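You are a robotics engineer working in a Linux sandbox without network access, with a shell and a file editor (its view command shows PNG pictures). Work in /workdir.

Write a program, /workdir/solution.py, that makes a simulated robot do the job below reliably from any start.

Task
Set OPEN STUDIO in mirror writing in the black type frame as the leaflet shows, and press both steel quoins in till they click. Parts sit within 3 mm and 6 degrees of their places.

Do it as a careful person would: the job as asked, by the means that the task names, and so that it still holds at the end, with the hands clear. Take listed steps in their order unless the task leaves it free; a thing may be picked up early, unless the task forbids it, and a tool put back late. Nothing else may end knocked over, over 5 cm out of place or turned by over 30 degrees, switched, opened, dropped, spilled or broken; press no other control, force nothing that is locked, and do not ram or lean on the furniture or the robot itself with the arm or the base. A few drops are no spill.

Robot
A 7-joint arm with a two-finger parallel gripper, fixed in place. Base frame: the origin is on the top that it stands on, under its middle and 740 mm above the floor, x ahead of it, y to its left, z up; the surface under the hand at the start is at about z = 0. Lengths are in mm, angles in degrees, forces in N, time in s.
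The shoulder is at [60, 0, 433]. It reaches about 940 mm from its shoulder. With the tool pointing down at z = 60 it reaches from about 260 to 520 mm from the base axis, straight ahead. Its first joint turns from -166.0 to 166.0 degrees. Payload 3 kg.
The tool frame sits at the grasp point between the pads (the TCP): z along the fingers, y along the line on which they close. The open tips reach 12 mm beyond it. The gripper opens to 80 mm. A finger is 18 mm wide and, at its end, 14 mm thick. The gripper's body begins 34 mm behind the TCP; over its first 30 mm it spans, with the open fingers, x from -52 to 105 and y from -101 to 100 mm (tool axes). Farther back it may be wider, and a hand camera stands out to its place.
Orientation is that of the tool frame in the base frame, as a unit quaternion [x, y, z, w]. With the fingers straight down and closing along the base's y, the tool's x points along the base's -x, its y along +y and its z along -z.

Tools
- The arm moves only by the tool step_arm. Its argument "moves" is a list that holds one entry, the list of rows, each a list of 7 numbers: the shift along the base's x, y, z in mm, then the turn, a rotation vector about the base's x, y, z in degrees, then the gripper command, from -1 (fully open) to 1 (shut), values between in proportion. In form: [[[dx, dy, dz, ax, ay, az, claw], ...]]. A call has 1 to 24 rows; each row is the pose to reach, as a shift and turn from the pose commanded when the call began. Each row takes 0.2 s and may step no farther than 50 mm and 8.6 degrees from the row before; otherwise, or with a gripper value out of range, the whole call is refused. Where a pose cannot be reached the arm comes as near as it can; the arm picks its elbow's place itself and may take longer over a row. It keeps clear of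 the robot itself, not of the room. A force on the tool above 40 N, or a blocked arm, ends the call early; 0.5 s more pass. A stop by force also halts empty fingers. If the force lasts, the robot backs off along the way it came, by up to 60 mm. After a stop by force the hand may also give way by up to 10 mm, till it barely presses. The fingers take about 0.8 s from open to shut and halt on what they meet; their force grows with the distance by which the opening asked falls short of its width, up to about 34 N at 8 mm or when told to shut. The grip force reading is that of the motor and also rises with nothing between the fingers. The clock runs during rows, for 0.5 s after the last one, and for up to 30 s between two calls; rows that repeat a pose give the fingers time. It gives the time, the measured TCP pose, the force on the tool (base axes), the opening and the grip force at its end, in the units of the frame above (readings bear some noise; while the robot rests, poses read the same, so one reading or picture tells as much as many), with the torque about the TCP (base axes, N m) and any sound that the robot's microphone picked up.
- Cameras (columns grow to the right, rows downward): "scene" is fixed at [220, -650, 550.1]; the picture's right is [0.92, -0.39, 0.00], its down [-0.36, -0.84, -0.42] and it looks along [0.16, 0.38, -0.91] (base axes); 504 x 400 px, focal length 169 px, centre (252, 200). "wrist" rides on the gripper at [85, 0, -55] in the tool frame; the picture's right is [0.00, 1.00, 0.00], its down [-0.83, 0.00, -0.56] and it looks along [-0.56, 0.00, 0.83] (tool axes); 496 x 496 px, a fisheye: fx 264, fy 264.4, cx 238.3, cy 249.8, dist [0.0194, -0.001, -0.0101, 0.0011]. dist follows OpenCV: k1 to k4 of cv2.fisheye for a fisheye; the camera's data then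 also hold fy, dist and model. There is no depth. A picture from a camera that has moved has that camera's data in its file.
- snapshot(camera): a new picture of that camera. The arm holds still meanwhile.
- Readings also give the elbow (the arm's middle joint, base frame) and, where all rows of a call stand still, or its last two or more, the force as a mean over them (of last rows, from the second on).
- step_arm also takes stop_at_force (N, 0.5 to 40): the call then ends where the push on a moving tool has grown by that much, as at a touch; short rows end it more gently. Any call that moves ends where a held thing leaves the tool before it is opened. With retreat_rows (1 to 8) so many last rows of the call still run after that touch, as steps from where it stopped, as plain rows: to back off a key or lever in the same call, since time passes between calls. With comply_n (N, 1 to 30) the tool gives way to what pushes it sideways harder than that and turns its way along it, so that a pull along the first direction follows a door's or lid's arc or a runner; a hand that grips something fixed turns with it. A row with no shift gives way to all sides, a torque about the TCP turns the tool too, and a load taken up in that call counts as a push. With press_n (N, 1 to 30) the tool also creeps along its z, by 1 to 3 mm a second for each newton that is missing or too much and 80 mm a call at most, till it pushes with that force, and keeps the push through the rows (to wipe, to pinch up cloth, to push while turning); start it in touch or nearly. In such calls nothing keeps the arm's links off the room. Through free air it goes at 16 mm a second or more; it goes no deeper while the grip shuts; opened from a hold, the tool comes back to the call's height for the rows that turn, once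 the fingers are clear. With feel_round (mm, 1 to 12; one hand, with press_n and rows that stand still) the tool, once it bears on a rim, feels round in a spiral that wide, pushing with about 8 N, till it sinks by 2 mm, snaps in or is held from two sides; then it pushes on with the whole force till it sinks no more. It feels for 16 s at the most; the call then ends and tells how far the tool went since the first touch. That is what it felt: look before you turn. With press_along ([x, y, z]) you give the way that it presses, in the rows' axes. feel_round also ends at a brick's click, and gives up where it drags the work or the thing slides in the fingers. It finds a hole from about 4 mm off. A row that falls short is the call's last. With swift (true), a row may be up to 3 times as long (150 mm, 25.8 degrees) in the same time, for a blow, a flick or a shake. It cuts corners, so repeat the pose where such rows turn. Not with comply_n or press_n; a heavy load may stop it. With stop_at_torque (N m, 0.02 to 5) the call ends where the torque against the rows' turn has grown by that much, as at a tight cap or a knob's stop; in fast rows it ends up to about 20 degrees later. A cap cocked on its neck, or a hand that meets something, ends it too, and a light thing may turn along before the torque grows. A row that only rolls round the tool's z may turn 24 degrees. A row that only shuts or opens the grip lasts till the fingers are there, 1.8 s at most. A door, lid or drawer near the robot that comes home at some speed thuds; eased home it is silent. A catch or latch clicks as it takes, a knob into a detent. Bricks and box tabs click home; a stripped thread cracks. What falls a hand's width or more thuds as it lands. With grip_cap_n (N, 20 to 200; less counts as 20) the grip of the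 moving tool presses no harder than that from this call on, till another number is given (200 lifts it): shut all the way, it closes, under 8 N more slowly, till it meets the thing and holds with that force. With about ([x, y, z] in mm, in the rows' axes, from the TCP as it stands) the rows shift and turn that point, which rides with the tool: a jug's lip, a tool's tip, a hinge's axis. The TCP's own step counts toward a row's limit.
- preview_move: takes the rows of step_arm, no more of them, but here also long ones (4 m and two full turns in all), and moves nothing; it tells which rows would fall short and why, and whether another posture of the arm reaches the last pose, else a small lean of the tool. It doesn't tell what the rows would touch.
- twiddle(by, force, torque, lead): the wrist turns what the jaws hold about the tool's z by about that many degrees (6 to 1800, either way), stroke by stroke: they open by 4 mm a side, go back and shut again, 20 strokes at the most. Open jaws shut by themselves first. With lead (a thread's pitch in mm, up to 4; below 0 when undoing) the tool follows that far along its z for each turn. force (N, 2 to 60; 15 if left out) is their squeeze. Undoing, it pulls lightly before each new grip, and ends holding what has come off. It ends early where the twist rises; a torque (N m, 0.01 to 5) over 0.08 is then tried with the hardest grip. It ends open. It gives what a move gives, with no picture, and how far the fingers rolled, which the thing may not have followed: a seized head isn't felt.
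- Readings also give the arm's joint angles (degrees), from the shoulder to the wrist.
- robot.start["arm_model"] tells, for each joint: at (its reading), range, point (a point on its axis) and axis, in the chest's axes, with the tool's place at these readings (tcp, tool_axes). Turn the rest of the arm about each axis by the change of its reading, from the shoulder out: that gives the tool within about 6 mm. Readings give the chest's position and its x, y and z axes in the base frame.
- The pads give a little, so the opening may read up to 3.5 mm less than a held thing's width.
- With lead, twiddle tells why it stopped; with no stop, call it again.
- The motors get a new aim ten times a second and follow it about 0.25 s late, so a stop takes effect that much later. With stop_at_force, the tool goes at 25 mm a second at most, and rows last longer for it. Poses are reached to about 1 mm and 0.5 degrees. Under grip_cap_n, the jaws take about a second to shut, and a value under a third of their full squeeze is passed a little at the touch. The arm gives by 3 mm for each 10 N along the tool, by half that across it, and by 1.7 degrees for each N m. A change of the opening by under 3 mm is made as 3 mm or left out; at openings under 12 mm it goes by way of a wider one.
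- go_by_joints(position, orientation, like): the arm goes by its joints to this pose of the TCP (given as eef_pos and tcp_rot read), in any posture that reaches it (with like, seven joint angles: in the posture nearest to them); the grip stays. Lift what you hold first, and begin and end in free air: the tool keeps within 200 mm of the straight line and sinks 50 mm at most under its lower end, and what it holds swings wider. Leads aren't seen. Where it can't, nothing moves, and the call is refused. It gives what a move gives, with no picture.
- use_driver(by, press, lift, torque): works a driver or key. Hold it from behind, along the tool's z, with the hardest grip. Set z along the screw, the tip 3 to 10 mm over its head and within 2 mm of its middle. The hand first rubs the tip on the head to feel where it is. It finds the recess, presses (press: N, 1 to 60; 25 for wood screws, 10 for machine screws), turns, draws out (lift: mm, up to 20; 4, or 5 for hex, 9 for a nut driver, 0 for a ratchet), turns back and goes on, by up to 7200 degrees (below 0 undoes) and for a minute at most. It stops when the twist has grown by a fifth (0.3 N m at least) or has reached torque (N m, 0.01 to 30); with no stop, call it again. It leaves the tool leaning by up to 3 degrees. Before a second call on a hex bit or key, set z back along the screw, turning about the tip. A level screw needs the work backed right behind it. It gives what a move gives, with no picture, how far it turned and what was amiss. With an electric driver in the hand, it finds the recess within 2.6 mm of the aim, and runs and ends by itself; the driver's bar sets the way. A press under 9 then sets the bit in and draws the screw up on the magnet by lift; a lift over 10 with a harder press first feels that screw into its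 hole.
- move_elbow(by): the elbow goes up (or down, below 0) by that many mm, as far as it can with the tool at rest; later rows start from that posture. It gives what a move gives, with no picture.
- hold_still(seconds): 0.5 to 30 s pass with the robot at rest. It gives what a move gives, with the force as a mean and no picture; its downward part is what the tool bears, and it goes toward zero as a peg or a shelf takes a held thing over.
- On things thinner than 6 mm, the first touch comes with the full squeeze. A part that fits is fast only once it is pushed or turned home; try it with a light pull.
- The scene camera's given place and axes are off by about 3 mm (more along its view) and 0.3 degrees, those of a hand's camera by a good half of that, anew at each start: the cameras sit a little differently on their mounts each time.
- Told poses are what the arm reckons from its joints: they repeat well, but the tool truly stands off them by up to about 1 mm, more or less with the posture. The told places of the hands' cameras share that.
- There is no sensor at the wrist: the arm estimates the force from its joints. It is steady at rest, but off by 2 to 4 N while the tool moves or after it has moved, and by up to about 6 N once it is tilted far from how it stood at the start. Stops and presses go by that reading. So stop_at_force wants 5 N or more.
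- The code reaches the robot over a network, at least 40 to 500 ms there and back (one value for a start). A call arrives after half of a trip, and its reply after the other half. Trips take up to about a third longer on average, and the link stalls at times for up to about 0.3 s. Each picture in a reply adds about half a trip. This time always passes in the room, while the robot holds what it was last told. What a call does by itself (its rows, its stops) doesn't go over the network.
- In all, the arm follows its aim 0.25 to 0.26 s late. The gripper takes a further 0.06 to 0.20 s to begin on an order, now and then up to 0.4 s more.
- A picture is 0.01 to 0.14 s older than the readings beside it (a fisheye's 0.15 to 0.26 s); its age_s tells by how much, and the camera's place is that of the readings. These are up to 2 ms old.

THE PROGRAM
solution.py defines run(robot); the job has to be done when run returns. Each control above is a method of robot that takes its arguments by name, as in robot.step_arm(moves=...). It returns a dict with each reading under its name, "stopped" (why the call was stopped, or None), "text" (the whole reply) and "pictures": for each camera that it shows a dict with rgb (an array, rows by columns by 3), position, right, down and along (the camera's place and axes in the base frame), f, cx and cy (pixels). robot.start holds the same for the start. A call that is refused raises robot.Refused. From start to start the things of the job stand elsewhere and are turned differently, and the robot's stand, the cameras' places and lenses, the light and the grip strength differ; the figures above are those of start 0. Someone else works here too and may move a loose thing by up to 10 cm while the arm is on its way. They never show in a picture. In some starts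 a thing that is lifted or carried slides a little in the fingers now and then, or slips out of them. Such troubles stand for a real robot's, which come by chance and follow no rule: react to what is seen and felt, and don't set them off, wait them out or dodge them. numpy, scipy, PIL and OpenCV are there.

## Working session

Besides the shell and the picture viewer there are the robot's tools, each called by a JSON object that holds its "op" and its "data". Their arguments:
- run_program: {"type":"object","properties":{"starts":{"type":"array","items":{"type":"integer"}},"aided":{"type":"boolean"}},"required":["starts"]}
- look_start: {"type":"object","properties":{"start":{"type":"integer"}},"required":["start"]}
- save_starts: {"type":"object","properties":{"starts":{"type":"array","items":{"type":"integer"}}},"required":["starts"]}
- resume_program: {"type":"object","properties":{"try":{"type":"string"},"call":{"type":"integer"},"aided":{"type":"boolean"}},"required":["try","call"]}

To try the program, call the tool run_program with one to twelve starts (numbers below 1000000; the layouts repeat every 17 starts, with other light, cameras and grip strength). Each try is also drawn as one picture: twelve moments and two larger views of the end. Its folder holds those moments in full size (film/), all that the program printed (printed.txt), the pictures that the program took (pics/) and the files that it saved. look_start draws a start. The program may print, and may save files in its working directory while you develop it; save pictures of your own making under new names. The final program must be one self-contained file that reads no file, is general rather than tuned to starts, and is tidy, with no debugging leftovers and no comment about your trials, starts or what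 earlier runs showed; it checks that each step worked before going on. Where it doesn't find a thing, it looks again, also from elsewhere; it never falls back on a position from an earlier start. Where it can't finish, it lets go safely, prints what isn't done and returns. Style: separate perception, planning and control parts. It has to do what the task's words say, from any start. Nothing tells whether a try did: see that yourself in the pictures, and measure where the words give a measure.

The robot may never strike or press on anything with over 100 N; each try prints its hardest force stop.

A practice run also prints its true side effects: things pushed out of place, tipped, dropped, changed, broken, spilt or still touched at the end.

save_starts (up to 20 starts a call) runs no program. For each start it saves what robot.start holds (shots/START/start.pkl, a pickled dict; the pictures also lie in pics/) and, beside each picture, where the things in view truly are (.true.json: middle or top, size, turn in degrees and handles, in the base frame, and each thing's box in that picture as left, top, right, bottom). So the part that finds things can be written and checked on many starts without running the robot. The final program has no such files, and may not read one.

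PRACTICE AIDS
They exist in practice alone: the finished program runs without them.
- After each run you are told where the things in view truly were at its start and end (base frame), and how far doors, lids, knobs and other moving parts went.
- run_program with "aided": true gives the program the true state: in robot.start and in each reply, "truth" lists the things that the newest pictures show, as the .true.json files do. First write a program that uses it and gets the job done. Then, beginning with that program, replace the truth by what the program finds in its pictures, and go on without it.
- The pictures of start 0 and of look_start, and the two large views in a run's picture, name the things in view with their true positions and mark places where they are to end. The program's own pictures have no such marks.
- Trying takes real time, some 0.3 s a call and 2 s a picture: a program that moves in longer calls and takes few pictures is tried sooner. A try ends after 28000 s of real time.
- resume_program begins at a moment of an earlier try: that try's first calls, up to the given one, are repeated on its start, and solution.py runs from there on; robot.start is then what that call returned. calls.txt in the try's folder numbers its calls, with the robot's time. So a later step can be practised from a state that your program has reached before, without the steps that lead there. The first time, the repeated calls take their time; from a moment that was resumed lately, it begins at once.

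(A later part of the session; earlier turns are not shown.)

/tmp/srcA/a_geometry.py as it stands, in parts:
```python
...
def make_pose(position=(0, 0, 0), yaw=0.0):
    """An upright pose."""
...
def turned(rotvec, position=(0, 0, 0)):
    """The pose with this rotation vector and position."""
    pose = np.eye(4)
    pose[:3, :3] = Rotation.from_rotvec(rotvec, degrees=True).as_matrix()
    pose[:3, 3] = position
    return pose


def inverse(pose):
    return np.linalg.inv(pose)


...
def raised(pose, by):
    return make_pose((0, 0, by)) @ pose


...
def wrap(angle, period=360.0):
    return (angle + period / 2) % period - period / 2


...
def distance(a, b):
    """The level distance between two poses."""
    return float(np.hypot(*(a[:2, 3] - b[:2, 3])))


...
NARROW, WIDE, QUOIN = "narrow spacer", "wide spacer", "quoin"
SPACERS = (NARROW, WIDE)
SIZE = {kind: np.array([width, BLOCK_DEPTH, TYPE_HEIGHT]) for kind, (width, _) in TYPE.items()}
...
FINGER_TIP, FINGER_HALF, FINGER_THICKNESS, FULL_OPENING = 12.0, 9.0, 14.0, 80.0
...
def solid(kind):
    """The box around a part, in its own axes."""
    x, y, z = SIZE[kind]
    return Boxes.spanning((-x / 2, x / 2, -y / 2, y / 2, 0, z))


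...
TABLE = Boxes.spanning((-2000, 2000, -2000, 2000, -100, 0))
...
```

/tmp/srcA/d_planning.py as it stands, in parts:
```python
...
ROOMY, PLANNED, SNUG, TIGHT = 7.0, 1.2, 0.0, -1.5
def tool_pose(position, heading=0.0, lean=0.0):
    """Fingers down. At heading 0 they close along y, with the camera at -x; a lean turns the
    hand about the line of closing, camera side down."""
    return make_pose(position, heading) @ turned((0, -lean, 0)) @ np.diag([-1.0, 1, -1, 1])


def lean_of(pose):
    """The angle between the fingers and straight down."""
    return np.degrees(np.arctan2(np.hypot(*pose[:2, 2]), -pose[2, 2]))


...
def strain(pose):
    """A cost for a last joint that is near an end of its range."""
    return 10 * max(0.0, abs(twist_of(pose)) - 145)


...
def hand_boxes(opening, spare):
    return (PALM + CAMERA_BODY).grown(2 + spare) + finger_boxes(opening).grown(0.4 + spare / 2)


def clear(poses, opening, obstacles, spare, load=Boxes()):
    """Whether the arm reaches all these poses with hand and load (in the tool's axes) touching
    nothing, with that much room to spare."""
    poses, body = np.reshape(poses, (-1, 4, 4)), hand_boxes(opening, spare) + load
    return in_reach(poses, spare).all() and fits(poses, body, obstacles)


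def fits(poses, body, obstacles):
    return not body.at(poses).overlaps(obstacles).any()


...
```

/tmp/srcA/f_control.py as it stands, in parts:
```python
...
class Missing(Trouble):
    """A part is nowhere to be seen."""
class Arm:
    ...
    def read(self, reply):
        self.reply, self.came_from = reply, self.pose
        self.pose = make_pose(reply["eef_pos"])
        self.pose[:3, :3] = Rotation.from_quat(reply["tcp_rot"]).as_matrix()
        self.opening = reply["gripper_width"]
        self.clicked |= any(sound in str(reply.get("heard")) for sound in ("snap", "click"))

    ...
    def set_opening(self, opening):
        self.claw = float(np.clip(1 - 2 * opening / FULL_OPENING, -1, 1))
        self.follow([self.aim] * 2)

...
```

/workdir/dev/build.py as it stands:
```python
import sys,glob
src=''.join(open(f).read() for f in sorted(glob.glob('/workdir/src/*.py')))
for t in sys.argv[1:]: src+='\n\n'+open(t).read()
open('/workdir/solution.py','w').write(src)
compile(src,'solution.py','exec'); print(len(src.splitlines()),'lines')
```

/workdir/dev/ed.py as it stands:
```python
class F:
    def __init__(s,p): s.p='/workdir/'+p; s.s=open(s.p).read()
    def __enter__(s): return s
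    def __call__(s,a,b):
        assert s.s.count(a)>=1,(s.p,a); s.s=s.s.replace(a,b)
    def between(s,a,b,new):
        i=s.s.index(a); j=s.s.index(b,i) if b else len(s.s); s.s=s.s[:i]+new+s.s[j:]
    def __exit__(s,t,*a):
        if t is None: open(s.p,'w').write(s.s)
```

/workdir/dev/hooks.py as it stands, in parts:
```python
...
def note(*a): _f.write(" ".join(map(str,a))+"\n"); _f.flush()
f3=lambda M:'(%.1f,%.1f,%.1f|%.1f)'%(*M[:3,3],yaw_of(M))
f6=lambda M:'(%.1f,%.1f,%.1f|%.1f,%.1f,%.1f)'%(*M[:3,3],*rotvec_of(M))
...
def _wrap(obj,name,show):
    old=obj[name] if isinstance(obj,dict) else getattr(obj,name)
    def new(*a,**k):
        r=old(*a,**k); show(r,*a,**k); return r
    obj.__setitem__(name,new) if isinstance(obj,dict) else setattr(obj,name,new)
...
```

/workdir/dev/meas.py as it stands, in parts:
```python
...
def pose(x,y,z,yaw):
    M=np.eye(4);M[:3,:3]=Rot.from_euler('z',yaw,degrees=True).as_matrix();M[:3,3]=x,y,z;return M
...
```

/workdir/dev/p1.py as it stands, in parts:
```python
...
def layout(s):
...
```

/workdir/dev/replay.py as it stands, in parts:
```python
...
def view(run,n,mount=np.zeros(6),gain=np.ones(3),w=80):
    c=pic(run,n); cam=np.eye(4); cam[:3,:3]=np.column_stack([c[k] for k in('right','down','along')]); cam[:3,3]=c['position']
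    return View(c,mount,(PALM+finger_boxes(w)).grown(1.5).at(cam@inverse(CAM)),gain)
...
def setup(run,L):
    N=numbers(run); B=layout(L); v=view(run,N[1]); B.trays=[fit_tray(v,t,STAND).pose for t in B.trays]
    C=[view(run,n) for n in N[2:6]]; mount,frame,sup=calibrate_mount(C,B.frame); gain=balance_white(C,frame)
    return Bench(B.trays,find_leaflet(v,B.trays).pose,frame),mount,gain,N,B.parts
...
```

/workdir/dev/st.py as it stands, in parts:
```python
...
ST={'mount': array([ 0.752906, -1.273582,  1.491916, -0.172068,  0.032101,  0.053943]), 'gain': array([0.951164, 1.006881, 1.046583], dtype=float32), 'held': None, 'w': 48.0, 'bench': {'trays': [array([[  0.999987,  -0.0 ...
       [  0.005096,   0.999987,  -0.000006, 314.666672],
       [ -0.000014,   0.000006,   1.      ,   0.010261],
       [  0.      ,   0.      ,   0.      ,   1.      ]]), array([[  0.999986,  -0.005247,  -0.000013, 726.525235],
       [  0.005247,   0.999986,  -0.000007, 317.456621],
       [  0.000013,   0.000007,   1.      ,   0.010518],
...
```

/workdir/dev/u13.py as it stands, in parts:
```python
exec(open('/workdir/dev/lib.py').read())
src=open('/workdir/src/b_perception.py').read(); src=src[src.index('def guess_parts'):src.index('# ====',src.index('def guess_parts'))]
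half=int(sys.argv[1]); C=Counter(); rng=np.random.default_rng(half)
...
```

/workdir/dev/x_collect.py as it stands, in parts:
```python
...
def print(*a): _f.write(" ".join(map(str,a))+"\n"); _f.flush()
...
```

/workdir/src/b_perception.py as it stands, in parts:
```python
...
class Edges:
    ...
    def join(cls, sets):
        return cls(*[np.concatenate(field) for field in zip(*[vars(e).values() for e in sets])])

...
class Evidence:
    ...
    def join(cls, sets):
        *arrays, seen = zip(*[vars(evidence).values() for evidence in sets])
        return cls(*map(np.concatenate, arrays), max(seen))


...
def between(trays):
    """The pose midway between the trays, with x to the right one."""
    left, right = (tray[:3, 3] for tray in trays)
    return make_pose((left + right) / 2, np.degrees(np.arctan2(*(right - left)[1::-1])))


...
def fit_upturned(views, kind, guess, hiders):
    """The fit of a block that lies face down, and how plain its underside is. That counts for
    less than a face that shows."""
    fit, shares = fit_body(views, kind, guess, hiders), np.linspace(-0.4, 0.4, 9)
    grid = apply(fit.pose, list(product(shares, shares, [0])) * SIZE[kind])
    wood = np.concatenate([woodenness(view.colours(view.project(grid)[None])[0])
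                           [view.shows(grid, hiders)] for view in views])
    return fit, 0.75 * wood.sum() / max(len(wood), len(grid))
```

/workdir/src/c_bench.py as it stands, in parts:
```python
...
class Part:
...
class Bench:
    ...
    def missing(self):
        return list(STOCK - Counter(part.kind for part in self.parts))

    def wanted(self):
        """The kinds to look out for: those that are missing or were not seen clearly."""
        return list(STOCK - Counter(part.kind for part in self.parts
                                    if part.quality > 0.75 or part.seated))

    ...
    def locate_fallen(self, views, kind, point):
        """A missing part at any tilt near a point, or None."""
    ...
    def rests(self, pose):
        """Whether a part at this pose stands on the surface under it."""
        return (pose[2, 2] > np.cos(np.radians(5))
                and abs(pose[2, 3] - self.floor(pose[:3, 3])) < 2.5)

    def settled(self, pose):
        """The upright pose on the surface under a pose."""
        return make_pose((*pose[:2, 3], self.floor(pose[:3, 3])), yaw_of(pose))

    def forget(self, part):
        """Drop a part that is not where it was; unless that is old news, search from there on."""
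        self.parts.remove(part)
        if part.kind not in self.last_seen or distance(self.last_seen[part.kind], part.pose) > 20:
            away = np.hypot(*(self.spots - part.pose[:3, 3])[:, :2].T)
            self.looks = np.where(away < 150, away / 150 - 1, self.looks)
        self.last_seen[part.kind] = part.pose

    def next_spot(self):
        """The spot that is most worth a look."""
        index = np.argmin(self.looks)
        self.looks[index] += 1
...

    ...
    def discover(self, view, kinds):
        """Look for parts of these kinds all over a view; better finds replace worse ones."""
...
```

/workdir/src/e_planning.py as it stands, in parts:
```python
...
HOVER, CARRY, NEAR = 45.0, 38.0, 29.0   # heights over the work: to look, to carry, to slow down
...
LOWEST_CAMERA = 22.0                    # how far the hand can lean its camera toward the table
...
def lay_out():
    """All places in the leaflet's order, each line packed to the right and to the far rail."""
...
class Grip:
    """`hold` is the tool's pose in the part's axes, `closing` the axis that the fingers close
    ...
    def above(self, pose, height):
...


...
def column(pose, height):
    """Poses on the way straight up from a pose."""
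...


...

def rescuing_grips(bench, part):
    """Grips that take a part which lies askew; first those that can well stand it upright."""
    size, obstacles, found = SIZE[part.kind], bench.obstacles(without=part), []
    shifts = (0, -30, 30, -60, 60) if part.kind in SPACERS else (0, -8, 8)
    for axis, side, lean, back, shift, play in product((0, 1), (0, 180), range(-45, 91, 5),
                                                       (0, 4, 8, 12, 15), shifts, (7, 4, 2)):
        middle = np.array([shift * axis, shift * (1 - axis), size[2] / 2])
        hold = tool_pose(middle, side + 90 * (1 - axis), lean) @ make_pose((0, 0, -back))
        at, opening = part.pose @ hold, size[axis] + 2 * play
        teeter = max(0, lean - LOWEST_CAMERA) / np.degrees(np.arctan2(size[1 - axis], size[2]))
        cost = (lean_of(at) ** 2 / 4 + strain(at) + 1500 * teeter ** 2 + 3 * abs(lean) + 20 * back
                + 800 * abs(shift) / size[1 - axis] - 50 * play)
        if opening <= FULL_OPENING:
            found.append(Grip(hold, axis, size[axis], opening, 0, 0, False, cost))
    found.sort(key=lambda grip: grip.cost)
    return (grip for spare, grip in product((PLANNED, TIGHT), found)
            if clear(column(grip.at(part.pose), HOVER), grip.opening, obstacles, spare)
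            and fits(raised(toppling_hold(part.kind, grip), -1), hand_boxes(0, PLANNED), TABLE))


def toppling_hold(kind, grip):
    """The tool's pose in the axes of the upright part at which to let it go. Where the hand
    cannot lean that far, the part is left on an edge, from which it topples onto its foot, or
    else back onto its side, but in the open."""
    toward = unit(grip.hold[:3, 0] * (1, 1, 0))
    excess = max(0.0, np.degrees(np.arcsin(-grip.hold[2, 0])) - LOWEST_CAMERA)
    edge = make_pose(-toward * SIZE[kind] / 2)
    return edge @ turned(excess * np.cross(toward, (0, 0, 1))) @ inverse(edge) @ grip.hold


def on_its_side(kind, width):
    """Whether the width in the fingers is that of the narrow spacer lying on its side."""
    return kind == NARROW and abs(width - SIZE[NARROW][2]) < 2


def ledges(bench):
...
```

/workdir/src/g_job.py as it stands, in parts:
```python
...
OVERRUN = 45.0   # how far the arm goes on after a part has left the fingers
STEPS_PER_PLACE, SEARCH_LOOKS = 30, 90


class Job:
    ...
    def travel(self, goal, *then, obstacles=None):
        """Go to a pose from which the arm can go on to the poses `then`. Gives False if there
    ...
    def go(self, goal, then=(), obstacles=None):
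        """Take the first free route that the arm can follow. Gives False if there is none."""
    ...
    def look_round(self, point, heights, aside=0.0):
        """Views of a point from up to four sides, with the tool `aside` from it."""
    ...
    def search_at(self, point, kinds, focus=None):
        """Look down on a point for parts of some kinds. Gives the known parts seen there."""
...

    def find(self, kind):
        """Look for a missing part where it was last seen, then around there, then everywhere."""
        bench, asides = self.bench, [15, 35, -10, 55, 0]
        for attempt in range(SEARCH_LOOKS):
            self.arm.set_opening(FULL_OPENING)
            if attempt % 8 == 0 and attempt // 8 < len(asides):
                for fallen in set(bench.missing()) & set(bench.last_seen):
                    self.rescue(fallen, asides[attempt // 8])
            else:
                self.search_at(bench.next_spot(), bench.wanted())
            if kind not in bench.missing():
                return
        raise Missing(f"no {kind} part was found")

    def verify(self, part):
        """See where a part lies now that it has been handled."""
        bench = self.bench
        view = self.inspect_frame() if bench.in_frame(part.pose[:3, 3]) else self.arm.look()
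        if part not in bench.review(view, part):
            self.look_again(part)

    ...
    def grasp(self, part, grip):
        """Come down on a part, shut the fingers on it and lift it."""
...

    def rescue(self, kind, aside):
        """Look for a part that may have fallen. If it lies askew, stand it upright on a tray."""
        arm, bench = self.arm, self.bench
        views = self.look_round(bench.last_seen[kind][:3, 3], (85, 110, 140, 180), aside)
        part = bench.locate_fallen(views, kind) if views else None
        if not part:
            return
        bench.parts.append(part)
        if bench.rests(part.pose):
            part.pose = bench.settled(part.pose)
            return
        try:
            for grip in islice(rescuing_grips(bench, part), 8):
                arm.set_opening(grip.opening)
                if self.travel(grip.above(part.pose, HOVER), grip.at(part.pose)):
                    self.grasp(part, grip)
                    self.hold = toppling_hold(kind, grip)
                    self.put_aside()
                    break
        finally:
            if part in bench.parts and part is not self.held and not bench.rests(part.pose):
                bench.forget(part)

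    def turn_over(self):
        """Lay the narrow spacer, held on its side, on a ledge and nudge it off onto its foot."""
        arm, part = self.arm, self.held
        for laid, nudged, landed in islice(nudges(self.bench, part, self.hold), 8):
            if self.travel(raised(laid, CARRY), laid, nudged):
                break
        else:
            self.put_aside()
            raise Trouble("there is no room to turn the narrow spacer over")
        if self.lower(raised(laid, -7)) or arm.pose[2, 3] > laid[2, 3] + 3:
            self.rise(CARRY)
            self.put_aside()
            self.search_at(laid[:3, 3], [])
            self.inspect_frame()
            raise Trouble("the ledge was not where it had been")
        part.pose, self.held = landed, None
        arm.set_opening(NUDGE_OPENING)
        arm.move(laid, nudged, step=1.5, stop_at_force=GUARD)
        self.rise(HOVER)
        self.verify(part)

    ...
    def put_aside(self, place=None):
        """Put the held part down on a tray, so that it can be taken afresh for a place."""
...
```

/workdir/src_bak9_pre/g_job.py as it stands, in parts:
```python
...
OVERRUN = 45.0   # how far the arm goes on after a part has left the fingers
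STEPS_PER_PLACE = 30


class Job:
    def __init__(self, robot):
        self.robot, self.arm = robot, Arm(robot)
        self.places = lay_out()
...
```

```bash
cd /workdir; cat > /tmp/e.py <<'E'
exec(open('/workdir/dev/ed.py').read())
with F('src/e_planning.py') as f:
    f.between('def rescuing_grips(','def on_its_side(','''def rescuing_grips(bench, part):
    """Grips that take a part which lies askew; first those that can well stand it upright or,
    from face down, lay it on a side."""
    size, obstacles, found = SIZE[part.kind], bench.obstacles(without=part), []
    shifts = (0, -30, 30, -60, 60) if part.kind in SPACERS else (0, -8, 8)
    quarter = 90 * (part.pose[2, 2] < -0.7)
    for axis, side, lean, back, shift, play in product((0, 1), (0, 180), range(-45, 91, 5),
                                                       (0, 4, 8, 12, 15), shifts, (7, 4, 2)):
        middle = np.array([shift * axis, shift * (1 - axis), size[2] / 2])
        hold = tool_pose(middle, side + 90 * (1 - axis), lean + quarter) @ make_pose((0, 0, -back))
        at, opening = part.pose @ hold, size[axis] + 2 * play
        tipping = abs(np.degrees(np.arctan2(size[1 - axis], size[2])) - quarter)
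        teeter = max(0, lean - LOWEST_CAMERA) / tipping
        cost = (lean_of(at) ** 2 / 4 + strain(at) + 1500 * teeter ** 2 + 3 * abs(lean) + 20 * back
                + 800 * abs(shift) / size[1 - axis] - 50 * play)
        if opening <= FULL_OPENING:
            found.append(Grip(hold, axis, size[axis], opening, 0, 0, False, cost))
    found.sort(key=lambda grip: grip.cost)
    return (grip for spare, grip in product((PLANNED, TIGHT), found)
            if clear(column(grip.at(part.pose), HOVER), grip.opening, obstacles, spare)
            and fits(raised(toppling_hold(part.kind, grip), -1), hand_boxes(0, PLANNED), TABLE))


def toppling_hold(kind, grip):
    """The tool's pose in the axes of the upright part at which to let it go. Where the hand
    cannot lean that far, the part is left on an edge, from which it topples on by a quarter
    turn, or else back as it lay, but in the open."""
    lean = wrap(np.degrees(np.arctan2(-grip.hold[2, 0], -grip.hold[2, 2])) - 90) + 90
    across, excess = grip.hold[:3, 1], max(0.0, lean - LOWEST_CAMERA)
    edge = np.cross(across, (0, 0, 1)) * SIZE[kind] / 2
    lowest = edge + (0, 0, SIZE[kind][2] * (excess > 90))
    return make_pose(edge) @ turned(excess * across) @ make_pose(-lowest) @ grip.hold


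''')
with F('src/b_perception.py') as f:
    f('''    return fit, 0.75 * wood.sum()''','''    return fit, 0.85 * wood.sum()''')
with F('src/g_job.py') as f:
    f('''STEPS_PER_PLACE, SEARCH_LOOKS = 30, 90
''','''STEPS_PER_PLACE = 30
# Close looks for a fallen part: the shift from where it was last seen, and the tool's from there.
CLOSE_LOOKS = ([(np.zeros(3), aside) for aside in (15, 35)]
               + [(80 * make_pose(yaw=yaw)[:3, 0], 15) for yaw in (0, 120, 240, 60, 180, 300)]
               + [(np.zeros(3), aside) for aside in (-10, 55, 0)])
''')
    f.between('    def find(self, kind):','    def verify(','''    def find(self, kind):
        """Look for a missing part where it was last seen, then around there, then everywhere,
        until it is found or a fallen part has been picked up."""
        bench = self.bench
        for look, turn in product(CLOSE_LOOKS, range(8)):
            self.arm.set_opening(FULL_OPENING)
            if turn:
                self.search_at(bench.next_spot(), bench.wanted())
            elif any(self.rescue(fallen, *look) for fallen in bench.missing()
                     if fallen in bench.last_seen):
                return
            if kind not in bench.missing():
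                return
        raise Missing(f"no {kind} part was found")

''')
    f.between('    def rescue(self, kind, aside):','    def turn_over(','''    def rescue(self, kind, shift, aside):
        """Look for a part that may have fallen. If it lies askew, take it to a tray and turn it
        toward upright. Gives whether it was moved."""
        arm, bench = self.arm, self.bench
        point = bench.last_seen[kind][:3, 3] + shift
        views = self.look_round(point, (85, 110, 140, 180), aside)
        part = bench.locate_fallen(views, kind, point) if views else None
        if not part:
            return False
        bench.parts.append(part)
        if bench.rests(part.pose):
            part.pose = bench.settled(part.pose)
            return False
        try:
            for grip in islice(rescuing_grips(bench, part), 8):
                arm.set_opening(grip.opening)
                if self.travel(grip.above(part.pose, HOVER), grip.at(part.pose)):
                    self.grasp(part, grip)
                    self.hold = toppling_hold(kind, grip)
                    self.put_aside()
                    return True
            return False
        finally:
            if part in bench.parts and part is not self.held and not bench.rests(part.pose):
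                bench.forget(part)

''')
E
python3 /tmp/e.py; python3 dev/build.py; sed -n 112,126p dev/mock.py; cat dev/mkst.py | head -20
cat > /tmp/t2.py <<'E'
exec(open('/workdir/dev/replay.py').read())
import subprocess
ns={}; exec(''.join(open(f).read() for f in sorted(glob.glob('/workdir/src_bak12/*.py'))),ns)
# same release pose as before for leans up to 85
worst=0
for kind in ('T','N',NARROW,QUOIN):
  for axis,side,lean in product((0,1),(0,180),range(-45,86,5)):
    g=Grip(tool_pose((1,2,11),side+90*(1-axis),lean),axis,1,1,0,0,False,0)
    worst=max(worst,abs(toppling_hold(kind,g)-ns['toppling_hold'](kind,g)).max())
print('diff',worst)
B=layout(3); B.parts=[p for p in B.parts if p.kind in 'DI']
for kind in ('T','N','I','O'):
  for yaw in (72,0,30,120,150):
    p=Part(kind,make_pose((339.3,135.7,28.3),yaw)@turned((180,0,0))); B.parts.append(p); t=time.time()
    g=next(rescuing_grips(B,p),None)
    if g:
        h=toppling_hold(kind,g); rel=h@inverse(g.hold); box=solid(kind).at(rel)
        print(kind,yaw,'axis',g.closing,'world lean %.0f'%lean_of(g.at(p.pose)),'release lean %.0f'%lean_of(h),'tilt %.0f'%np.degrees(np.arccos(rel[2,2])),'centre',box.centre[0],'low %.2f'%(box.centre[0,2]-abs(box.axes[0,2])@box.half[0]),'tcp',g.hold[:3,3],'%.1fs'%(time.time()-t))
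    else: print(kind,yaw,None)
    B.parts.remove(p)
E
OMP_NUM_THREADS=1 python3 /tmp/t2.py
```

```text
2407 lines
def guess_parts(view,kinds,hiders):
    for p in W.B.parts:
        if p.kind in kinds and distance(p.pose,view.pose)<min(1.4*view.eye[2],230)-30:
            t=p.pose[:3,3]+(0,0,min(SIZE[p.kind][2],21.5))
            if view.shows(t[None],hiders)[0]: yield p.kind,make_pose(view.eye+(t-view.eye)*(25-view.eye[2])/(t[2]-view.eye[2]),yaw_of(p.pose))
def fit_held(view,kind,guess,closing):
    t=W.held.pose; t=t@make_pose(yaw=180) if abs(wrap(yaw_of(t)-yaw_of(guess)))>90 else t
    return Fit(make_pose(W.pose[:3,:3]@W.bias*(1,1,0)*.4)@noisy(t,.4),.9,.9,1)
def _track(b,view): b.move_frame(noisy(W.B.frame,.5)); return True
Bench.track_frame=_track
Bench.track_trays=lambda b,v:None
def _fallen(b,views,kind):
    for p in W.B.parts:
        if p.kind==kind and distance(p.pose,b.last_seen[kind])<56 and all(distance(p.pose,q.pose)>8 for q in b.parts): return Part(kind,noisy(p.pose),.8)
Bench.locate_fallen=_fallen
# mkst run snap -> dev/st.py
import pickle,sys,numpy as np
l=pickle.load(open(sys.argv[1]+'/log.pkl','rb'))[int(sys.argv[2])]
st={k:l[k] for k in('mount','bench','held','w','gain','grip','places') if k in l}
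np.set_printoptions(threshold=100000,precision=6,suppress=True)
open('/workdir/dev/st.py','w').write('from numpy import array,float32\nST='+repr(st).replace('np.float64','float')+'\n'); print('call',l['n'])
diff 6.394884621840902e-14
T 72 axis 1 world lean 45 release lean 22 tilt 113 centre [-6.1   0.   15.54] low -0.00 tcp [ 5.66 -0.    5.84] 0.3s
T 0 axis 1 world lean 45 release lean 22 tilt 113 centre [-6.1   0.   15.54] low -0.00 tcp [ 5.66 -0.    5.84] 0.3s
T 30 axis 1 world lean 45 release lean 22 tilt 113 centre [-6.1   0.   15.54] low -0.00 tcp [ 5.66 -0.    5.84] 0.3s
T 120 axis 1 world lean 45 release lean 22 tilt 113 centre [-6.1   0.   15.54] low -0.00 tcp [ 5.66 -0.    5.84] 0.3s
T 150 axis 1 world lean 40 release lean 22 tilt 118 centre [ 7.48  0.   15.99] low 0.00 tcp [-5.14  0.    5.37] 0.4s
N 72 axis 1 world lean 50 release lean 22 tilt 108 centre [-11.38   0.    19.77] low -0.00 tcp [11.49 -0.    1.86] 0.3s
N 0 axis 1 world lean 45 release lean 22 tilt 113 centre [-13.13   0.    20.19] low 0.00 tcp [ 5.66 -0.    5.84] 0.3s
N 30 axis 1 world lean 50 release lean 22 tilt 108 centre [-11.38   0.    19.77] low -0.00 tcp [11.49 -0.    1.86] 0.4s
N 120 axis 1 world lean 50 release lean 22 tilt 108 centre [-11.38   0.    19.77] low -0.00 tcp [11.49 -0.    1.86] 0.3s
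N 150 axis 1 world lean 45 release lean 22 tilt 113 centre [13.13  0.   20.19] low 0.00 tcp [-10.61   0.     0.89] 0.4s
I 72 axis 1 world lean 45 release lean 22 tilt 113 centre [ 0.85 -0.   10.94] low -0.00 tcp [ 5.66 -0.    5.84] 0.3s
I 0 axis 1 world lean 45 release lean 22 tilt 113 centre [ 0.85 -0.   10.94] low -0.00 tcp [ 5.66 -0.    5.84] 0.2s
I 30 axis 1 world lean 45 release lean 22 tilt 113 centre [ 0.85 -0.   10.94] low -0.00 tcp [ 5.66 -0.    5.84] 0.3s
I 120 axis 1 world lean 45 release lean 22 tilt 113 centre [ 0.85 -0.   10.94] low -0.00 tcp [ 5.66 -0.    5.84] 0.3s
I 150 axis 1 world lean 40 release lean 22 tilt 118 centre [ 0.13  0.   11.58] low 0.00 tcp [-5.14  0.    5.37] 0.2s
O 72 axis 1 world lean 45 release lean 22 tilt 113 centre [-11.67   0.    19.22] low 0.00 tcp [ 5.66 -0.    5.84] 0.3s
O 0 axis 1 world lean 45 release lean 22 tilt 113 centre [-11.67   0.    19.22] low 0.00 tcp [ 5.66 -0.    5.84] 0.3s
O 30 axis 1 world lean 45 release lean 22 tilt 113 centre [-11.67   0.    19.22] low 0.00 tcp [ 5.66 -0.    5.84] 0.3s
O 120 axis 1 world lean 45 release lean 22 tilt 113 centre [-11.67   0.    19.22] low 0.00 tcp [ 5.66 -0.    5.84] 0.4s
O 150 axis 1 world lean 45 release lean 22 tilt 113 centre [11.67  0.   19.22] low 0.00 tcp [-10.61   0.     0.89] 0.5s
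```

```bash
cd /workdir; sed -i 's/^def _fallen(b,views,kind):/def _fallen(b,views,kind,point):/; s/distance(p.pose,b.last_seen\[kind\])<56/distance(p.pose,make_pose(point))<56/' dev/mock.py
python3 - <<'E'
exec(open('/workdir/dev/ed.py').read())
with F('dev/hooks.py') as f:
    f("j.bench.parts=[Part(*p) for p in b['parts']]\n","j.bench.parts=[Part(*p) for p in b['parts']]; j.bench.last_seen=ST.get('last_seen',{})\n")
open('/workdir/dev/x_fall.py','w').write('''# practice only: log searches for fallen parts
def _lf(r,b,views,kind,point):
    t=[t for t in LOG[-1]['truth'] or [] if t['tilt']>2 or t['foot_top_z'][0]>7]
    note('FALLEN',kind,len(views),'snap',len(LOG)-1,r and (f6(r.pose),'tilt %.0f q %.2f'%(np.degrees(np.arccos(r.pose[2,2])),r.quality)),'TRUE',[(x['name'][:9],x['centre'],x['tilt']) for x in t])
    LOG[-1]['fallen']=(kind,len(views),make_pose(point))
_wrap(Bench,'locate_fallen',_lf)
_gr=Job.grasp
def _grasp(j,part,g):
    if part.pose[2,2]<.9999: note('   RESCUE world lean %.0f axis %d'%(lean_of(g.at(part.pose)),g.closing))
    _gr(j,part,g)
Job.grasp=_grasp
''')
E
cat > /tmp/t3.py <<'E'
exec(open('/workdir/dev/replay.py').read())
run='065_start819'; B,mount,gain,N,P=setup(run,3)
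for n in N[6:14]:
    if not B.wanted(): break
    B.discover(view(run,n,mount,gain),B.wanted())
print([(p.kind,f3(p.pose)) for p in B.parts])
pl=lay_out(); keep=[p for p in B.parts if p.kind in ('U','D','I',WIDE,QUOIN)]+[max((p for p in B.parts if p.kind=='O'),key=lambda p:distance(p.pose,B.trays[0]))]
parts=[(p.kind,p.pose,float(p.quality)) for p in keep]+[(q.kind,B.frame@q.home@make_pose((-q.play/2,0,0)),.9) for q in pl[:8]]
st=dict(mount=mount,gain=gain,held=None,w=0.0,bench=dict(trays=B.trays,leaflet=B.leaflet,frame=B.frame,parts=parts),places=[(2,False)]*8,last_seen={'T':make_pose((325,68,43),-90)})
np.set_printoptions(threshold=100000,precision=6,suppress=True)
open('/workdir/dev/st.py','w').write('from numpy import array,float32\nST='+repr(st).replace('np.float64','float')+'\n')
print([(k,f3(p)) for k,p,q in parts])
E
OMP_NUM_THREADS=1 python3 /tmp/t3.py; sed -n '330,340p' runs/065_start819/calls.txt; python3 dev/build.py dev/st.py dev/hooks.py dev/x_fall.py
```

```text
[('wide spacer', '(335.3,-301.5,5.3|93.7)'), ('N', '(405.5,197.5,5.3|-93.2)'), ('I', '(211.4,291.9,5.3|2.7)'), ('S', '(248.7,114.3,5.3|-84.6)'), ('O', '(325.8,194.8,5.3|90.7)'), ('leaf', '(326.6,116.9,5.3|90.9)'), ('quoin', '(391.9,-333.0,5.3|93.7)'), ('quoin', '(385.6,-243.3,5.3|93.4)'), ('narrow spacer', '(285.3,-304.6,5.3|93.8)'), ('P', '(246.3,194.1,5.3|-92.1)'), ('T', '(323.1,274.6,5.3|-92.5)'), ('leaf', '(214.5,-245.8,5.3|94.4)'), ('D', '(402.7,277.1,5.3|-86.7)'), ('E', '(406.3,119.3,5.3|-85.1)')]
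[('wide spacer', '(335.3,-301.5,5.3|93.7)'), ('I', '(211.4,291.9,5.3|2.7)'), ('quoin', '(391.9,-333.0,5.3|93.7)'), ('quoin', '(385.6,-243.3,5.3|93.4)'), ('D', '(402.7,277.1,5.3|-86.7)'), ('O', '(325.8,194.8,5.3|90.7)'), ('leaf', '(399.5,-124.3,3.0|-91.5)'), ('O', '(400.2,-97.1,3.0|-91.5)'), ('P', '(401.0,-68.0,3.0|-91.5)'), ('E', '(401.6,-44.5,3.0|-91.5)'), ('N', '(402.4,-16.9,3.0|-91.5)'), ('leaf', '(403.2,12.3,3.0|-91.5)'), ('narrow spacer', '(374.5,-54.8,3.0|-91.5)'), ('S', '(346.0,-120.3,3.0|-91.5)')]
330 548.0 s step_arm
331 549.9 s step_arm
332 552.1 s step_arm
333 552.3 s preview_move
334 555.0 s step_arm
335 556.6 s step_arm
336 558.9 s step_arm
337 559.0 s preview_move
338 560.5 s step_arm
339 560.6 s snapshot
340 560.8 s preview_move
2572 lines
```

```bash
cd /workdir; python3 - <<'E'
import numpy as np
exec(open('/workdir/dev/st.py').read())
ST['bench']['parts']=[p for p in ST['bench']['parts'] if not (p[0]=='O' and p[1][2,3]>5)]; ST['w']=80.0
np.set_printoptions(threshold=100000,precision=6,suppress=True)
open('/workdir/dev/st.py','w').write('from numpy import array,float32\nST='+repr(ST).replace('np.float64','float')+'\n')
E
python3 dev/build.py dev/st.py dev/hooks.py dev/x_fall.py
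```

```text
2569 lines
```

{"op": "resume_program", "data": {"try": "065_start819", "call": 336, "aided": true}}

```text
start 819: the program ran to its end; ended at 1506 s after 513 calls; force stops 0; side effects: none; picture: runs/066_start819/film.png
truly, at the start (base frame, mm): type frame middle [355.0, -54.0, 9.0], turned -92.0 degrees; leaf block middle [328.0, 117.0, 17.0], turned -89.0 degrees; letter o block middle [326.0, 197.0, 17.0], turned -90.0 degrees; letter p block middle [246.0, 195.0, 17.0], turned -92.0 degrees; letter e block middle [408.0, 119.0, 17.0], turned -85.0 degrees; letter n block middle [406.0, 199.0, 17.0], turned -93.0 degrees; leaf block middle [217.0, -242.0, 17.0], turned -87.0 degrees; letter s block middle [248.0, 115.0, 17.0], turned -85.0 degrees; letter t block middle [324.0, 277.0, 17.0], turned -93.0 degrees; letter u block middle [221.0, -302.0, 17.0], turned -86.0 degrees; letter d block middle [404.0, 279.0, 17.0], turned -87.0 degrees; letter i block middle [212.0, 293.0, 17.0], turned -178.0 degrees; letter o block middle [243.0, -357.0, 17.0], turned -16.0 degrees; narrow spacer bar middle [286.0, -304.0, 13.0], turned -87.0 degrees; wide spacer bar middle [336.0, -301.0, 13.0], turned -87.0 degrees; spring quoin middle [388.0, -243.0, 14.0], turned -87.0 degrees
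truly, at the end (base frame, mm): type frame middle [356.0, -53.0, 9.0], turned -92.0 degrees; leaf block middle [401.0, -123.0, 15.0], turned -92.0 degrees; letter o block middle [402.0, -96.0, 15.0], turned -92.0 degrees; letter p block middle [403.0, -67.0, 15.0], turned -92.0 degrees; letter e block middle [404.0, -44.0, 15.0], turned -92.0 degrees; letter n block middle [405.0, -16.0, 15.0], turned -92.0 degrees; leaf block middle [405.0, 12.0, 15.0], turned -92.0 degrees; letter s block middle [347.0, -119.0, 15.0], turned -92.0 degrees; letter t block middle [348.0, -94.0, 15.0], turned -92.0 degrees; letter u block middle [349.0, -67.0, 15.0], turned -92.0 degrees; letter d block middle [350.0, -37.0, 15.0], turned -92.0 degrees; letter i block middle [351.0, -15.0, 15.0], turned 88.0 degrees; letter o block middle [351.0, 9.0, 15.0], turned 88.0 degrees; narrow spacer bar middle [376.0, -54.0, 11.0], turned -92.0 degrees; wide spacer bar middle [320.0, -52.0, 11.0], turned -92.0 degrees; spring quoin middle [298.0, -91.0, 12.0], turned -92.0 degrees
Trying again, as the leaf part cannot be reached.
Trying again, as the leaf part cannot be reached.
Trying again, as the leaf part cannot be reached.
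OPEN STUDIO is set and both quoins have clicked.
```

```bash
cd /workdir; grep -n "FALLEN\|RESCUE\|TROUBLE\|FORGET\|== place\|STOP\|FRAMEMOVED" runs/066_start819/dev.txt | cut -c1-200 | head -70
```

```text
1:== place 8 T (40.5,-5.9,3.0|0.0)
15:FALLEN T 4 snap 3 ('(338.9,124.6,28.2|145.8,105.4,-0.6)', 'tilt 180 q 0.55') TRUE [('letter t ', [341.0, 125.0, 17.0], 180)]
20:   RESCUE world lean 45 axis 1
31:   FORGET T (356.0,137.8,5.3|-88.3)
46:FALLEN T 4 snap 8 ('(355.0,127.9,16.4|-71.1,-68.4,-71.1)', 'tilt 90 q 0.72') TRUE [('letter t ', [356.0, 140.0, 17.0], 90)]
51:   RESCUE world lean 45 axis 1
94:== place 9 U (14.0,-5.9,3.0|0.0)
134:== place 1 O (41.5,47.8,3.0|0.0)
147:== place 0 leaf (68.8,47.8,3.0|0.0)
224:== place 6 narrow spacer (0.0,20.9,3.0|0.0)
266:   FRAMEMOVED (0.7,-0.1,-0.0|-0.5)
275:   FRAMEMOVED (-1.2,-0.1,-0.1|0.5)
286:== place 10 D (-15.8,-5.9,3.0|0.0)
319:== place 11 I (-38.0,-5.9,3.0|0.0)
350:== place 12 O (-61.0,-5.9,3.0|0.0)
386:== place 13 wide spacer (0.0,-34.7,3.0|0.0)
414:== place 14 quoin (38.8,-55.7,3.0|0.0)
428:381  1259s lower F37.8,-56.7,24.8 f -1.6,-0.2,-0.9 w 45.6 STOP stopped in row 11: GUARD  
436:389  1269s press_in F38.9,-55.1,32.5 f -1.5,1.6,-0.6 w 0.0 STOP stopped in row 7: GUARD EXTRA {'heard': 'snap'} 
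441:== place 15 quoin (-38.8,-55.7,3.0|0.0)
454:   FRAMEMOVED (0.8,1.1,0.0|0.2)
457:406  1294s lower F-40.0,-55.8,26.8 f -0.3,-0.7,-1.3 w 45.3 STOP stopped in row 11: GUARD  
465:414  1304s press_in F-39.4,-55.7,32.4 f -1.3,0.1,-0.6 w 0.0 STOP stopped in row 6: GUARD EXTRA {'heard': 'snap'} 
475:== place 5 leaf (-67.0,47.8,3.0|0.0)
481:   FORGET leaf (404.7,10.7,2.9|88.9)
482:TROUBLE the leaf part cannot be reached
483:== place 2 P (12.4,47.8,3.0|0.0)
497:FALLEN leaf 4 snap 73 ('(404.2,11.8,3.2|-1.0,1.8,89.5)', 'tilt 2 q 0.73') TRUE []
513:   FORGET leaf (403.2,12.4,3.0|88.9)
514:TROUBLE the leaf part cannot be reached
526:FALLEN leaf 4 snap 80 ('(404.3,10.5,3.1|-2.5,-2.0,-90.7)', 'tilt 3 q 0.68') TRUE []
532:   FORGET leaf (404.8,10.8,3.0|-91.5)
533:TROUBLE the leaf part cannot be reached
547:FALLEN leaf 4 snap 85 ('(404.6,12.0,3.3|-1.2,0.8,88.5)', 'tilt 1 q 0.73') TRUE []
```

View /workdir/runs/066_start819/film.png

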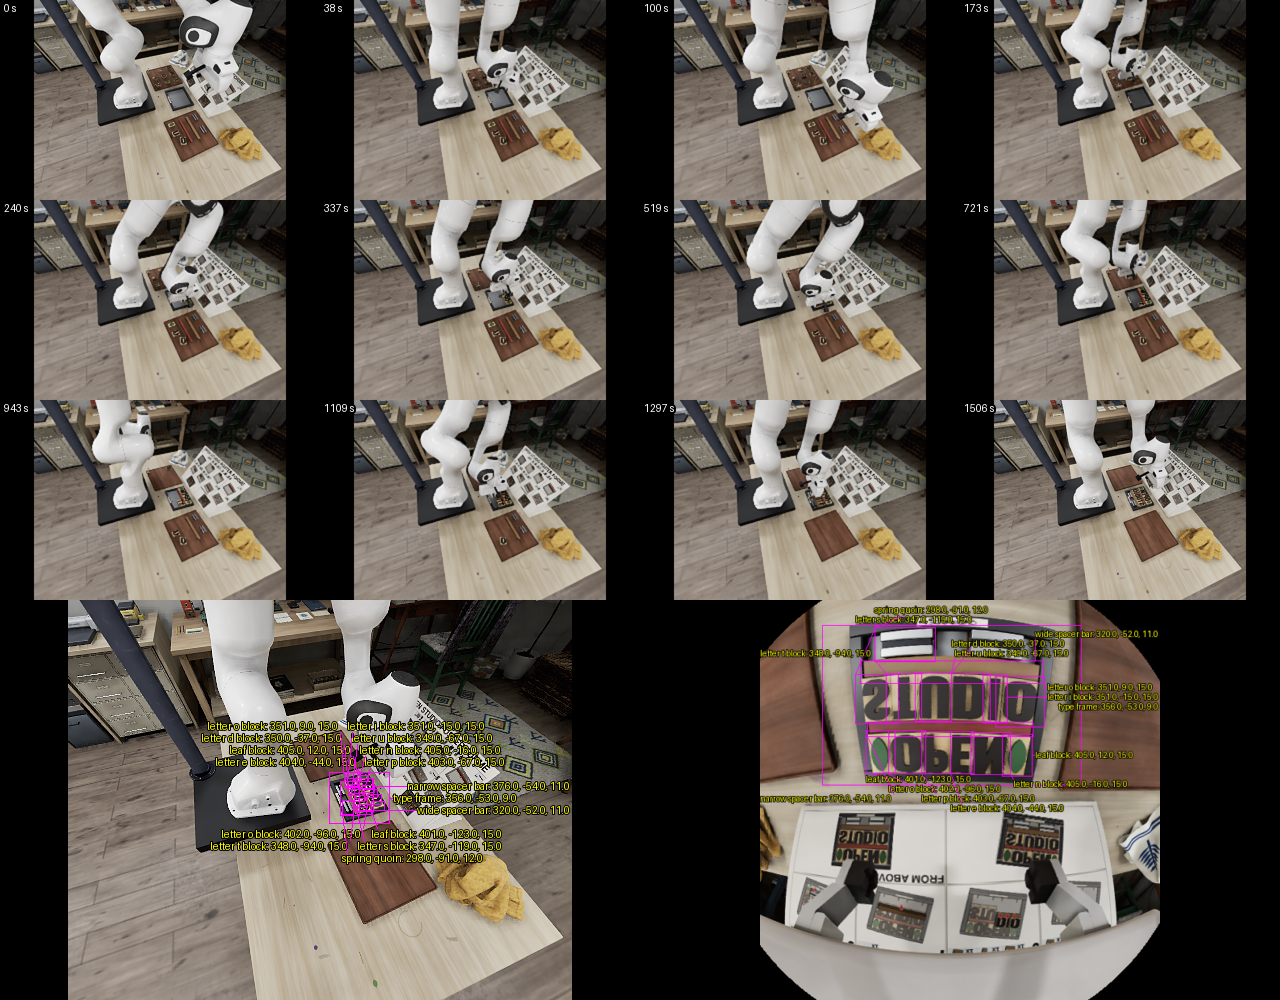

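```bash
cd /workdir; sed -n '120,232p' runs/066_start819/dev.txt | cut -c1-230; echo ...; sed -n '466,552p' runs/066_start819/dev.txt | grep -v " go \|move_elbow" | cut -c1-330
```

```text
   review 
   discover missing ['O', 'U']
117  785s find 399.1,73.1,159.7 f -1.2,0.3,-1.6 w 79.4   
119  789s go 385.1,212.6,160.2 f -0.7,-1.4,-2.1 w 79.4   [4, 13, 24, 156, -24, 13, -130]
120  790s move_elbow 385.1,212.5,160.2 f -0.6,-1.4,-2.1 w 79.4   [4, 13, 24, 156, -24, 12, -130]
121  snap 19 visit/search_at
   review 
   discover missing ['O', 'N', 'U']
122  793s find 385.1,212.5,160.2 f -0.6,-1.4,-2.2 w 79.4   
124  798s go 374.0,121.7,160.3 f -0.2,1.5,0.8 w 79.4   [23, 7, -2, 166, 1, 7, -15]
125  799s go 371.5,98.5,159.9 f -0.3,0.7,-3.1 w 79.4   [28, 6, -8, 168, 6, 6, 14]
126  snap 20 visit/search_at
   review D(1.9,-2.1,0.0|0.5) EF(-8.1,50.1,3.0|0.4) SF(70.2,-4.2,3.0|0.2) OF(45.1,50.4,3.0|-0.9) PF(15.8,50.2,3.0|0.9) naF(4.4,23.0,3.0|0.4)
   discover missing ['O', 'P', 'narrow spacer', 'S']
== place 1 O (41.5,47.8,3.0|0.0)
127  806s find 371.4,98.5,159.9 f -0.4,0.8,-3.1 w 79.4   
128  808s find 371.5,98.5,159.9 f -0.4,0.9,-3.1 w 79.4   
130  811s go 368.1,-344.2,160.3 f -1.3,0.9,-3.7 w 79.4   [-27, 20, -18, 143, 19, 19, -62]
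131  812s move_elbow 368.3,-344.0,160.4 f -1.3,1.0,-3.9 w 79.4   [-26, 20, -18, 143, 19, 19, -62]
132  snap 21 visit/search_at
   review qu(0.2,0.2,0.0|-0.2)
   discover missing ['O', 'P', 'narrow spacer']
133  816s find 368.3,-344.0,160.4 f -1.2,0.9,-3.8 w 79.4   
135  819s go F-112.5,13.4,160.0 f 0.2,1.1,-0.6 w 79.4   [24, 5, -11, 170, 8, 6, 6]
136  snap 22 visit/search_at
   review SF(69.1,-5.1,2.9|-0.2) leF(71.7,49.7,3.0|0.4)
   discover missing ['leaf', 'S', 'U']
== place 0 leaf (68.8,47.8,3.0|0.0)
137  826s find F-112.0,13.3,160.0 f 0.1,1.1,-0.6 w 79.4   
138  827s find F-112.1,13.3,160.0 f 0.2,1.1,-0.6 w 79.4   
140  830s go 290.6,-261.6,159.6 f -0.2,1.1,-2.0 w 79.4   [-8, 10, -32, 162, 32, 11, -72]
141  830s move_elbow 290.7,-261.2,159.5 f -0.1,0.9,-1.9 w 79.4   [-8, 10, -32, 162, 32, 10, -72]
142  snap 23 visit/search_at
   review 
   discover missing ['O']
143  837s find 290.7,-261.2,159.6 f -0.1,1.0,-1.9 w 79.4   
144  838s find 290.8,-261.2,159.6 f -0.1,1.0,-1.9 w 79.4   
146  840s go 285.7,-421.6,159.6 f 0.2,1.7,-2.3 w 79.4   [-24, 25, -32, 139, 34, 24, -86]
147  841s move_elbow 285.5,-421.4,159.8 f -1.2,0.7,-2.1 w 79.4   [-35, 22, -23, 140, 24, 21, -79]
148  snap 24 visit/search_at
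   review 
   discover missing ['O']
149  850s find 285.6,-421.4,159.8 f -1.3,0.7,-2.1 w 79.4   
151  854s go 392.0,-285.8,160.2 f 0.1,-0.4,-1.2 w 79.4   [3, 21, -37, 146, 39, 21, 21]
152  855s move_elbow 391.9,-285.8,160.0 f -0.2,0.3,-2.1 w 79.4   [-9, 19, -27, 147, 28, 18, 29]
153  snap 25 visit/search_at
   review qu(0.9,1.0,0.0|0.4)
   discover missing ['O']
154  859s find 391.9,-285.9,160.0 f 0.0,0.8,-1.9 w 79.4   
156  862s go 425.4,-487.7,159.5 f 1.1,2.2,-1.1 w 79.4   [-27, 38, -26, 112, 28, 36, 19]
157  863s move_elbow 425.4,-487.6,159.8 f 0.3,0.7,-1.3 w 79.4   [-35, 36, -18, 113, 20, 34, 24]
158  snap 26 visit/search_at
   review 
   discover missing ['O']
159  867s find 425.5,-487.6,159.9 f 0.2,0.7,-1.3 w 79.4   
161  872s go 307.1,299.2,160.4 f 0.9,-0.4,-0.1 w 79.4   [16, 13, 28, 156, -29, 14, 72]
162  873s go 308.2,298.4,160.2 f -0.1,-0.8,0.1 w 79.4   [15, 14, 29, 156, -27, 14, 70]
163  874s move_elbow 308.3,298.4,160.2 f -0.2,-0.8,0.2 w 79.4   [15, 14, 28, 156, -27, 14, 70]
164  snap 27 visit/search_at
   review D(-0.0,3.2,0.0|-0.0)
   discover missing ['O']
165  878s find 308.3,298.4,160.2 f -0.3,-0.7,0.2 w 79.4   
167  881s go 261.5,229.3,160.2 f 0.9,0.6,-1.3 w 79.4   [-2, 6, 41, 170, -36, 7, 14]
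168  882s move_elbow 261.4,229.4,160.2 f 0.9,0.7,-1.3 w 79.4   [-2, 6, 41, 170, -36, 7, 14]
169  snap 28 visit/search_at
   review 
   discover missing ['O']
170  889s find 261.4,229.4,160.2 f 0.9,0.7,-1.4 w 79.4   
172  896s go 488.7,-347.7,160.1 f -0.1,0.5,-0.8 w 79.4   [15, 45, -52, 122, 56, 42, -76]
173  898s move_elbow 488.4,-347.8,160.3 f 1.7,1.2,-0.6 w 79.4   [-31, 28, -8, 126, 8, 26, -45]
174  snap 29 visit/search_at
   review qu(-2.2,0.6,0.0|-0.4) qu(-2.4,0.3,0.0|0.7)
   discover missing ['O']
175  903s find 488.3,-347.6,160.0 f 1.7,1.3,-0.7 w 79.4   
177  906s go 330.4,119.1,160.0 f 0.2,-0.3,-1.5 w 79.4   [14, 3, 8, 173, -5, 4, -3]
178  snap 30 visit/search_at
   review 
   discover missing ['O', 'P']
179  912s find 330.6,118.9,159.9 f 0.1,-0.2,-1.4 w 79.4   
180  913s find 330.6,118.9,159.9 f 0.0,-0.1,-1.5 w 79.4   
182  920s go 311.8,-279.2,159.4 f 0.5,1.1,-1.3 w 79.4   [38, 44, -70, 152, 78, 42, -10]
183  922s go 152.0,-278.1,159.7 f 2.7,0.1,-0.9 w 79.4   [30, 41, -76, 165, 86, 40, -37]
184  924s move_elbow 151.9,-279.3,160.2 f 0.8,1.8,0.1 w 79.4   [-33, 4, -32, 173, 21, 5, 4]
185  snap 31 visit/search_at
   review wi(3.2,-1.0,0.0|-0.1) U(-2.5,2.1,0.0|0.1) qu(4.2,0.2,0.0|-1.2) O(-0.6,-3.6,0.0|0.6)
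   discover missing ['O', 'P']
186  927s find 151.9,-279.1,160.2 f 0.9,1.8,0.1 w 79.4   
188  933s go 378.9,263.8,160.0 f -0.3,0.2,-3.2 w 79.4   [63, 15, -19, 152, 18, 15, 38]
189  935s go 228.3,340.2,160.2 f -0.2,0.0,-3.0 w 79.4   [82, 11, -14, 158, 15, 11, 53]
190  snap 32 visit/search_at
   review I(1.9,0.6,0.0|0.2)
   discover missing ['O', 'P']
191  940s find 228.6,340.2,160.2 f -0.1,0.1,-2.9 w 79.4   
193  948s go F86.8,-17.7,159.8 f -1.3,-1.0,-1.4 w 79.4   [32, 8, -47, 168, 42, 9, 44]
194  951s go 147.2,-378.7,160.6 f 0.1,-0.3,-2.0 w 79.4   [-11, 24, -55, 152, 58, 23, 32]
195  953s move_elbow 147.5,-378.4,159.9 f -0.8,1.1,-1.3 w 79.4   [-63, 12, -12, 157, 12, 12, 65]
196  snap 33 visit/search_at
   review 
   discover missing ['O', 'P']
197  956s find 147.4,-378.4,159.9 f -0.8,0.9,-1.3 w 79.4   
199  959s go 434.3,-207.3,160.0 f -0.1,0.4,-2.0 w 79.4   [-36, 15, 6, 150, -5, 15, 65]
200  snap 34 visit/search_at
   review wi(-2.5,1.1,0.0|-0.0) qu(-2.5,-0.9,0.0|0.4)
   discover missing ['narrow spacer']
== place 6 narrow spacer (0.0,20.9,3.0|0.0)
201  966s find 434.3,-207.3,160.0 f -0.1,0.5,-2.2 w 79.4   
202  967s find 434.3,-207.3,160.0 f -0.2,0.5,-2.1 w 79.4   
204  971s go 509.2,372.6,159.4 f 1.2,1.3,-1.4 w 79.4   [11, 36, 28, 118, -30, 33, 60]
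205  972s move_elbow 509.6,372.4,159.9 f 1.0,1.8,-0.4 w 79.4   [18, 34, 21, 118, -22, 31, 55]
206  snap 35 visit/search_at
   review D(3.7,-0.5,0.0|-0.6)
   discover missing ['narrow spacer']
207  978s find 509.6,372.4,159.8 f 1.0,1.6,-0.3 w 79.4   
...
415  1306s press_in F-39.4,-56.0,36.9 f -0.5,0.4,-0.1 w 0.0   
416  1307s rise F-39.1,-56.2,81.8 f -1.0,0.2,-1.9 w 0.0   
417  snap 67 inspect_frame/verify
   review wiF(-0.0,-34.7,3.0|0.0) quF(-39.2,-57.2,3.1|-0.1)
418  1309s set_forme F-38.3,-56.1,81.8 f -1.0,0.4,-2.0 w 80.0   
421  snap 68 visit/search_at
   review leF(-64.8,47.5,2.9|179.8) NF(-36.5,47.8,2.9|-0.3) PF(14.6,47.6,2.9|-0.1) EF(-9.0,47.7,2.9|0.1) OF(41.5,47.8,3.0|-180.0) naF(0.0,21.0,3.0|-180.0)
   discover missing []
== place 5 leaf (-67.0,47.8,3.0|0.0)
422  1314s push_home F-0.5,59.7,160.1 f -2.7,0.5,-2.1 w 0.0   
425  snap 69 visit/search_at
   review 
   discover missing ['P', 'S']
   FORGET leaf (404.7,10.7,2.9|88.9)
TROUBLE the leaf part cannot be reached
== place 2 P (12.4,47.8,3.0|0.0)
426  1326s find F-66.0,107.3,159.5 f -1.8,0.8,-2.1 w 79.7   
429  snap 70 visit/look_round
434  snap 71 visit/look_round
437  snap 72 visit/look_round
442  snap 73 visit/look_round
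FALLEN leaf 4 snap 73 ('(404.2,11.8,3.2|-1.0,1.8,89.5)', 'tilt 2 q 0.73') TRUE []
443  1364s find F-78.7,47.2,84.9 f -1.5,-0.3,-1.9 w 79.7   
446  snap 74 visit/search_at
   review naF(0.0,21.0,3.0|-180.0) EF(-10.1,46.6,2.9|-0.0) NF(-37.6,46.8,2.9|-0.6)
   discover missing []
447  1371s set_forme F-7.3,42.4,159.5 f -2.5,0.1,-1.4 w 79.7   
450  snap 75 visit/search_at
   review TF(40.5,-5.9,3.0|0.0) SF(66.9,-8.0,3.0|0.1)
   discover missing []
451  1375s push_home F59.8,1.3,160.4 f -0.9,-0.2,-2.3 w 0.0   
454  snap 76 visit/search_at
   review naF(0.0,21.0,3.0|-180.0) EF(-9.7,46.4,2.9|0.5) NF(-37.4,46.3,2.9|0.3) PF(12.4,47.8,3.0|-0.0)
   discover missing []
   FORGET leaf (403.2,12.4,3.0|88.9)
TROUBLE the leaf part cannot be reached
455  1389s find F-5.5,47.6,159.9 f -1.6,-1.4,-2.7 w 79.7   
458  snap 77 visit/look_round
463  snap 78 visit/look_round
466  snap 79 visit/look_round
469  snap 80 visit/look_round
FALLEN leaf 4 snap 80 ('(404.3,10.5,3.1|-2.5,-2.0,-90.7)', 'tilt 3 q 0.68') TRUE []
470  1424s push_home F-64.6,31.1,85.0 f -0.8,0.9,-2.2 w 0.0   
473  snap 81 visit/search_at
   review EF(-8.2,48.1,2.9|0.1) NF(-35.9,48.0,2.9|0.0) SF(69.7,-6.1,3.0|-0.2)
   discover missing ['P', 'S']
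   FORGET leaf (404.8,10.8,3.0|-91.5)
TROUBLE the leaf part cannot be reached
474  1437s find F-65.0,106.9,160.4 f -1.3,0.8,-2.1 w 80.0   
477  snap 82 visit/look_round
482  snap 83 visit/look_round
485  snap 84 visit/look_round
490  snap 85 visit/look_round
FALLEN leaf 4 snap 85 ('(404.6,12.0,3.3|-1.2,0.8,88.5)', 'tilt 1 q 0.73') TRUE []
491  1475s find F-79.2,46.6,84.7 f -1.4,0.9,-2.3 w 80.0   
494  snap 86 visit/search_at
   review 
   discover missing ['P', 'S']
```

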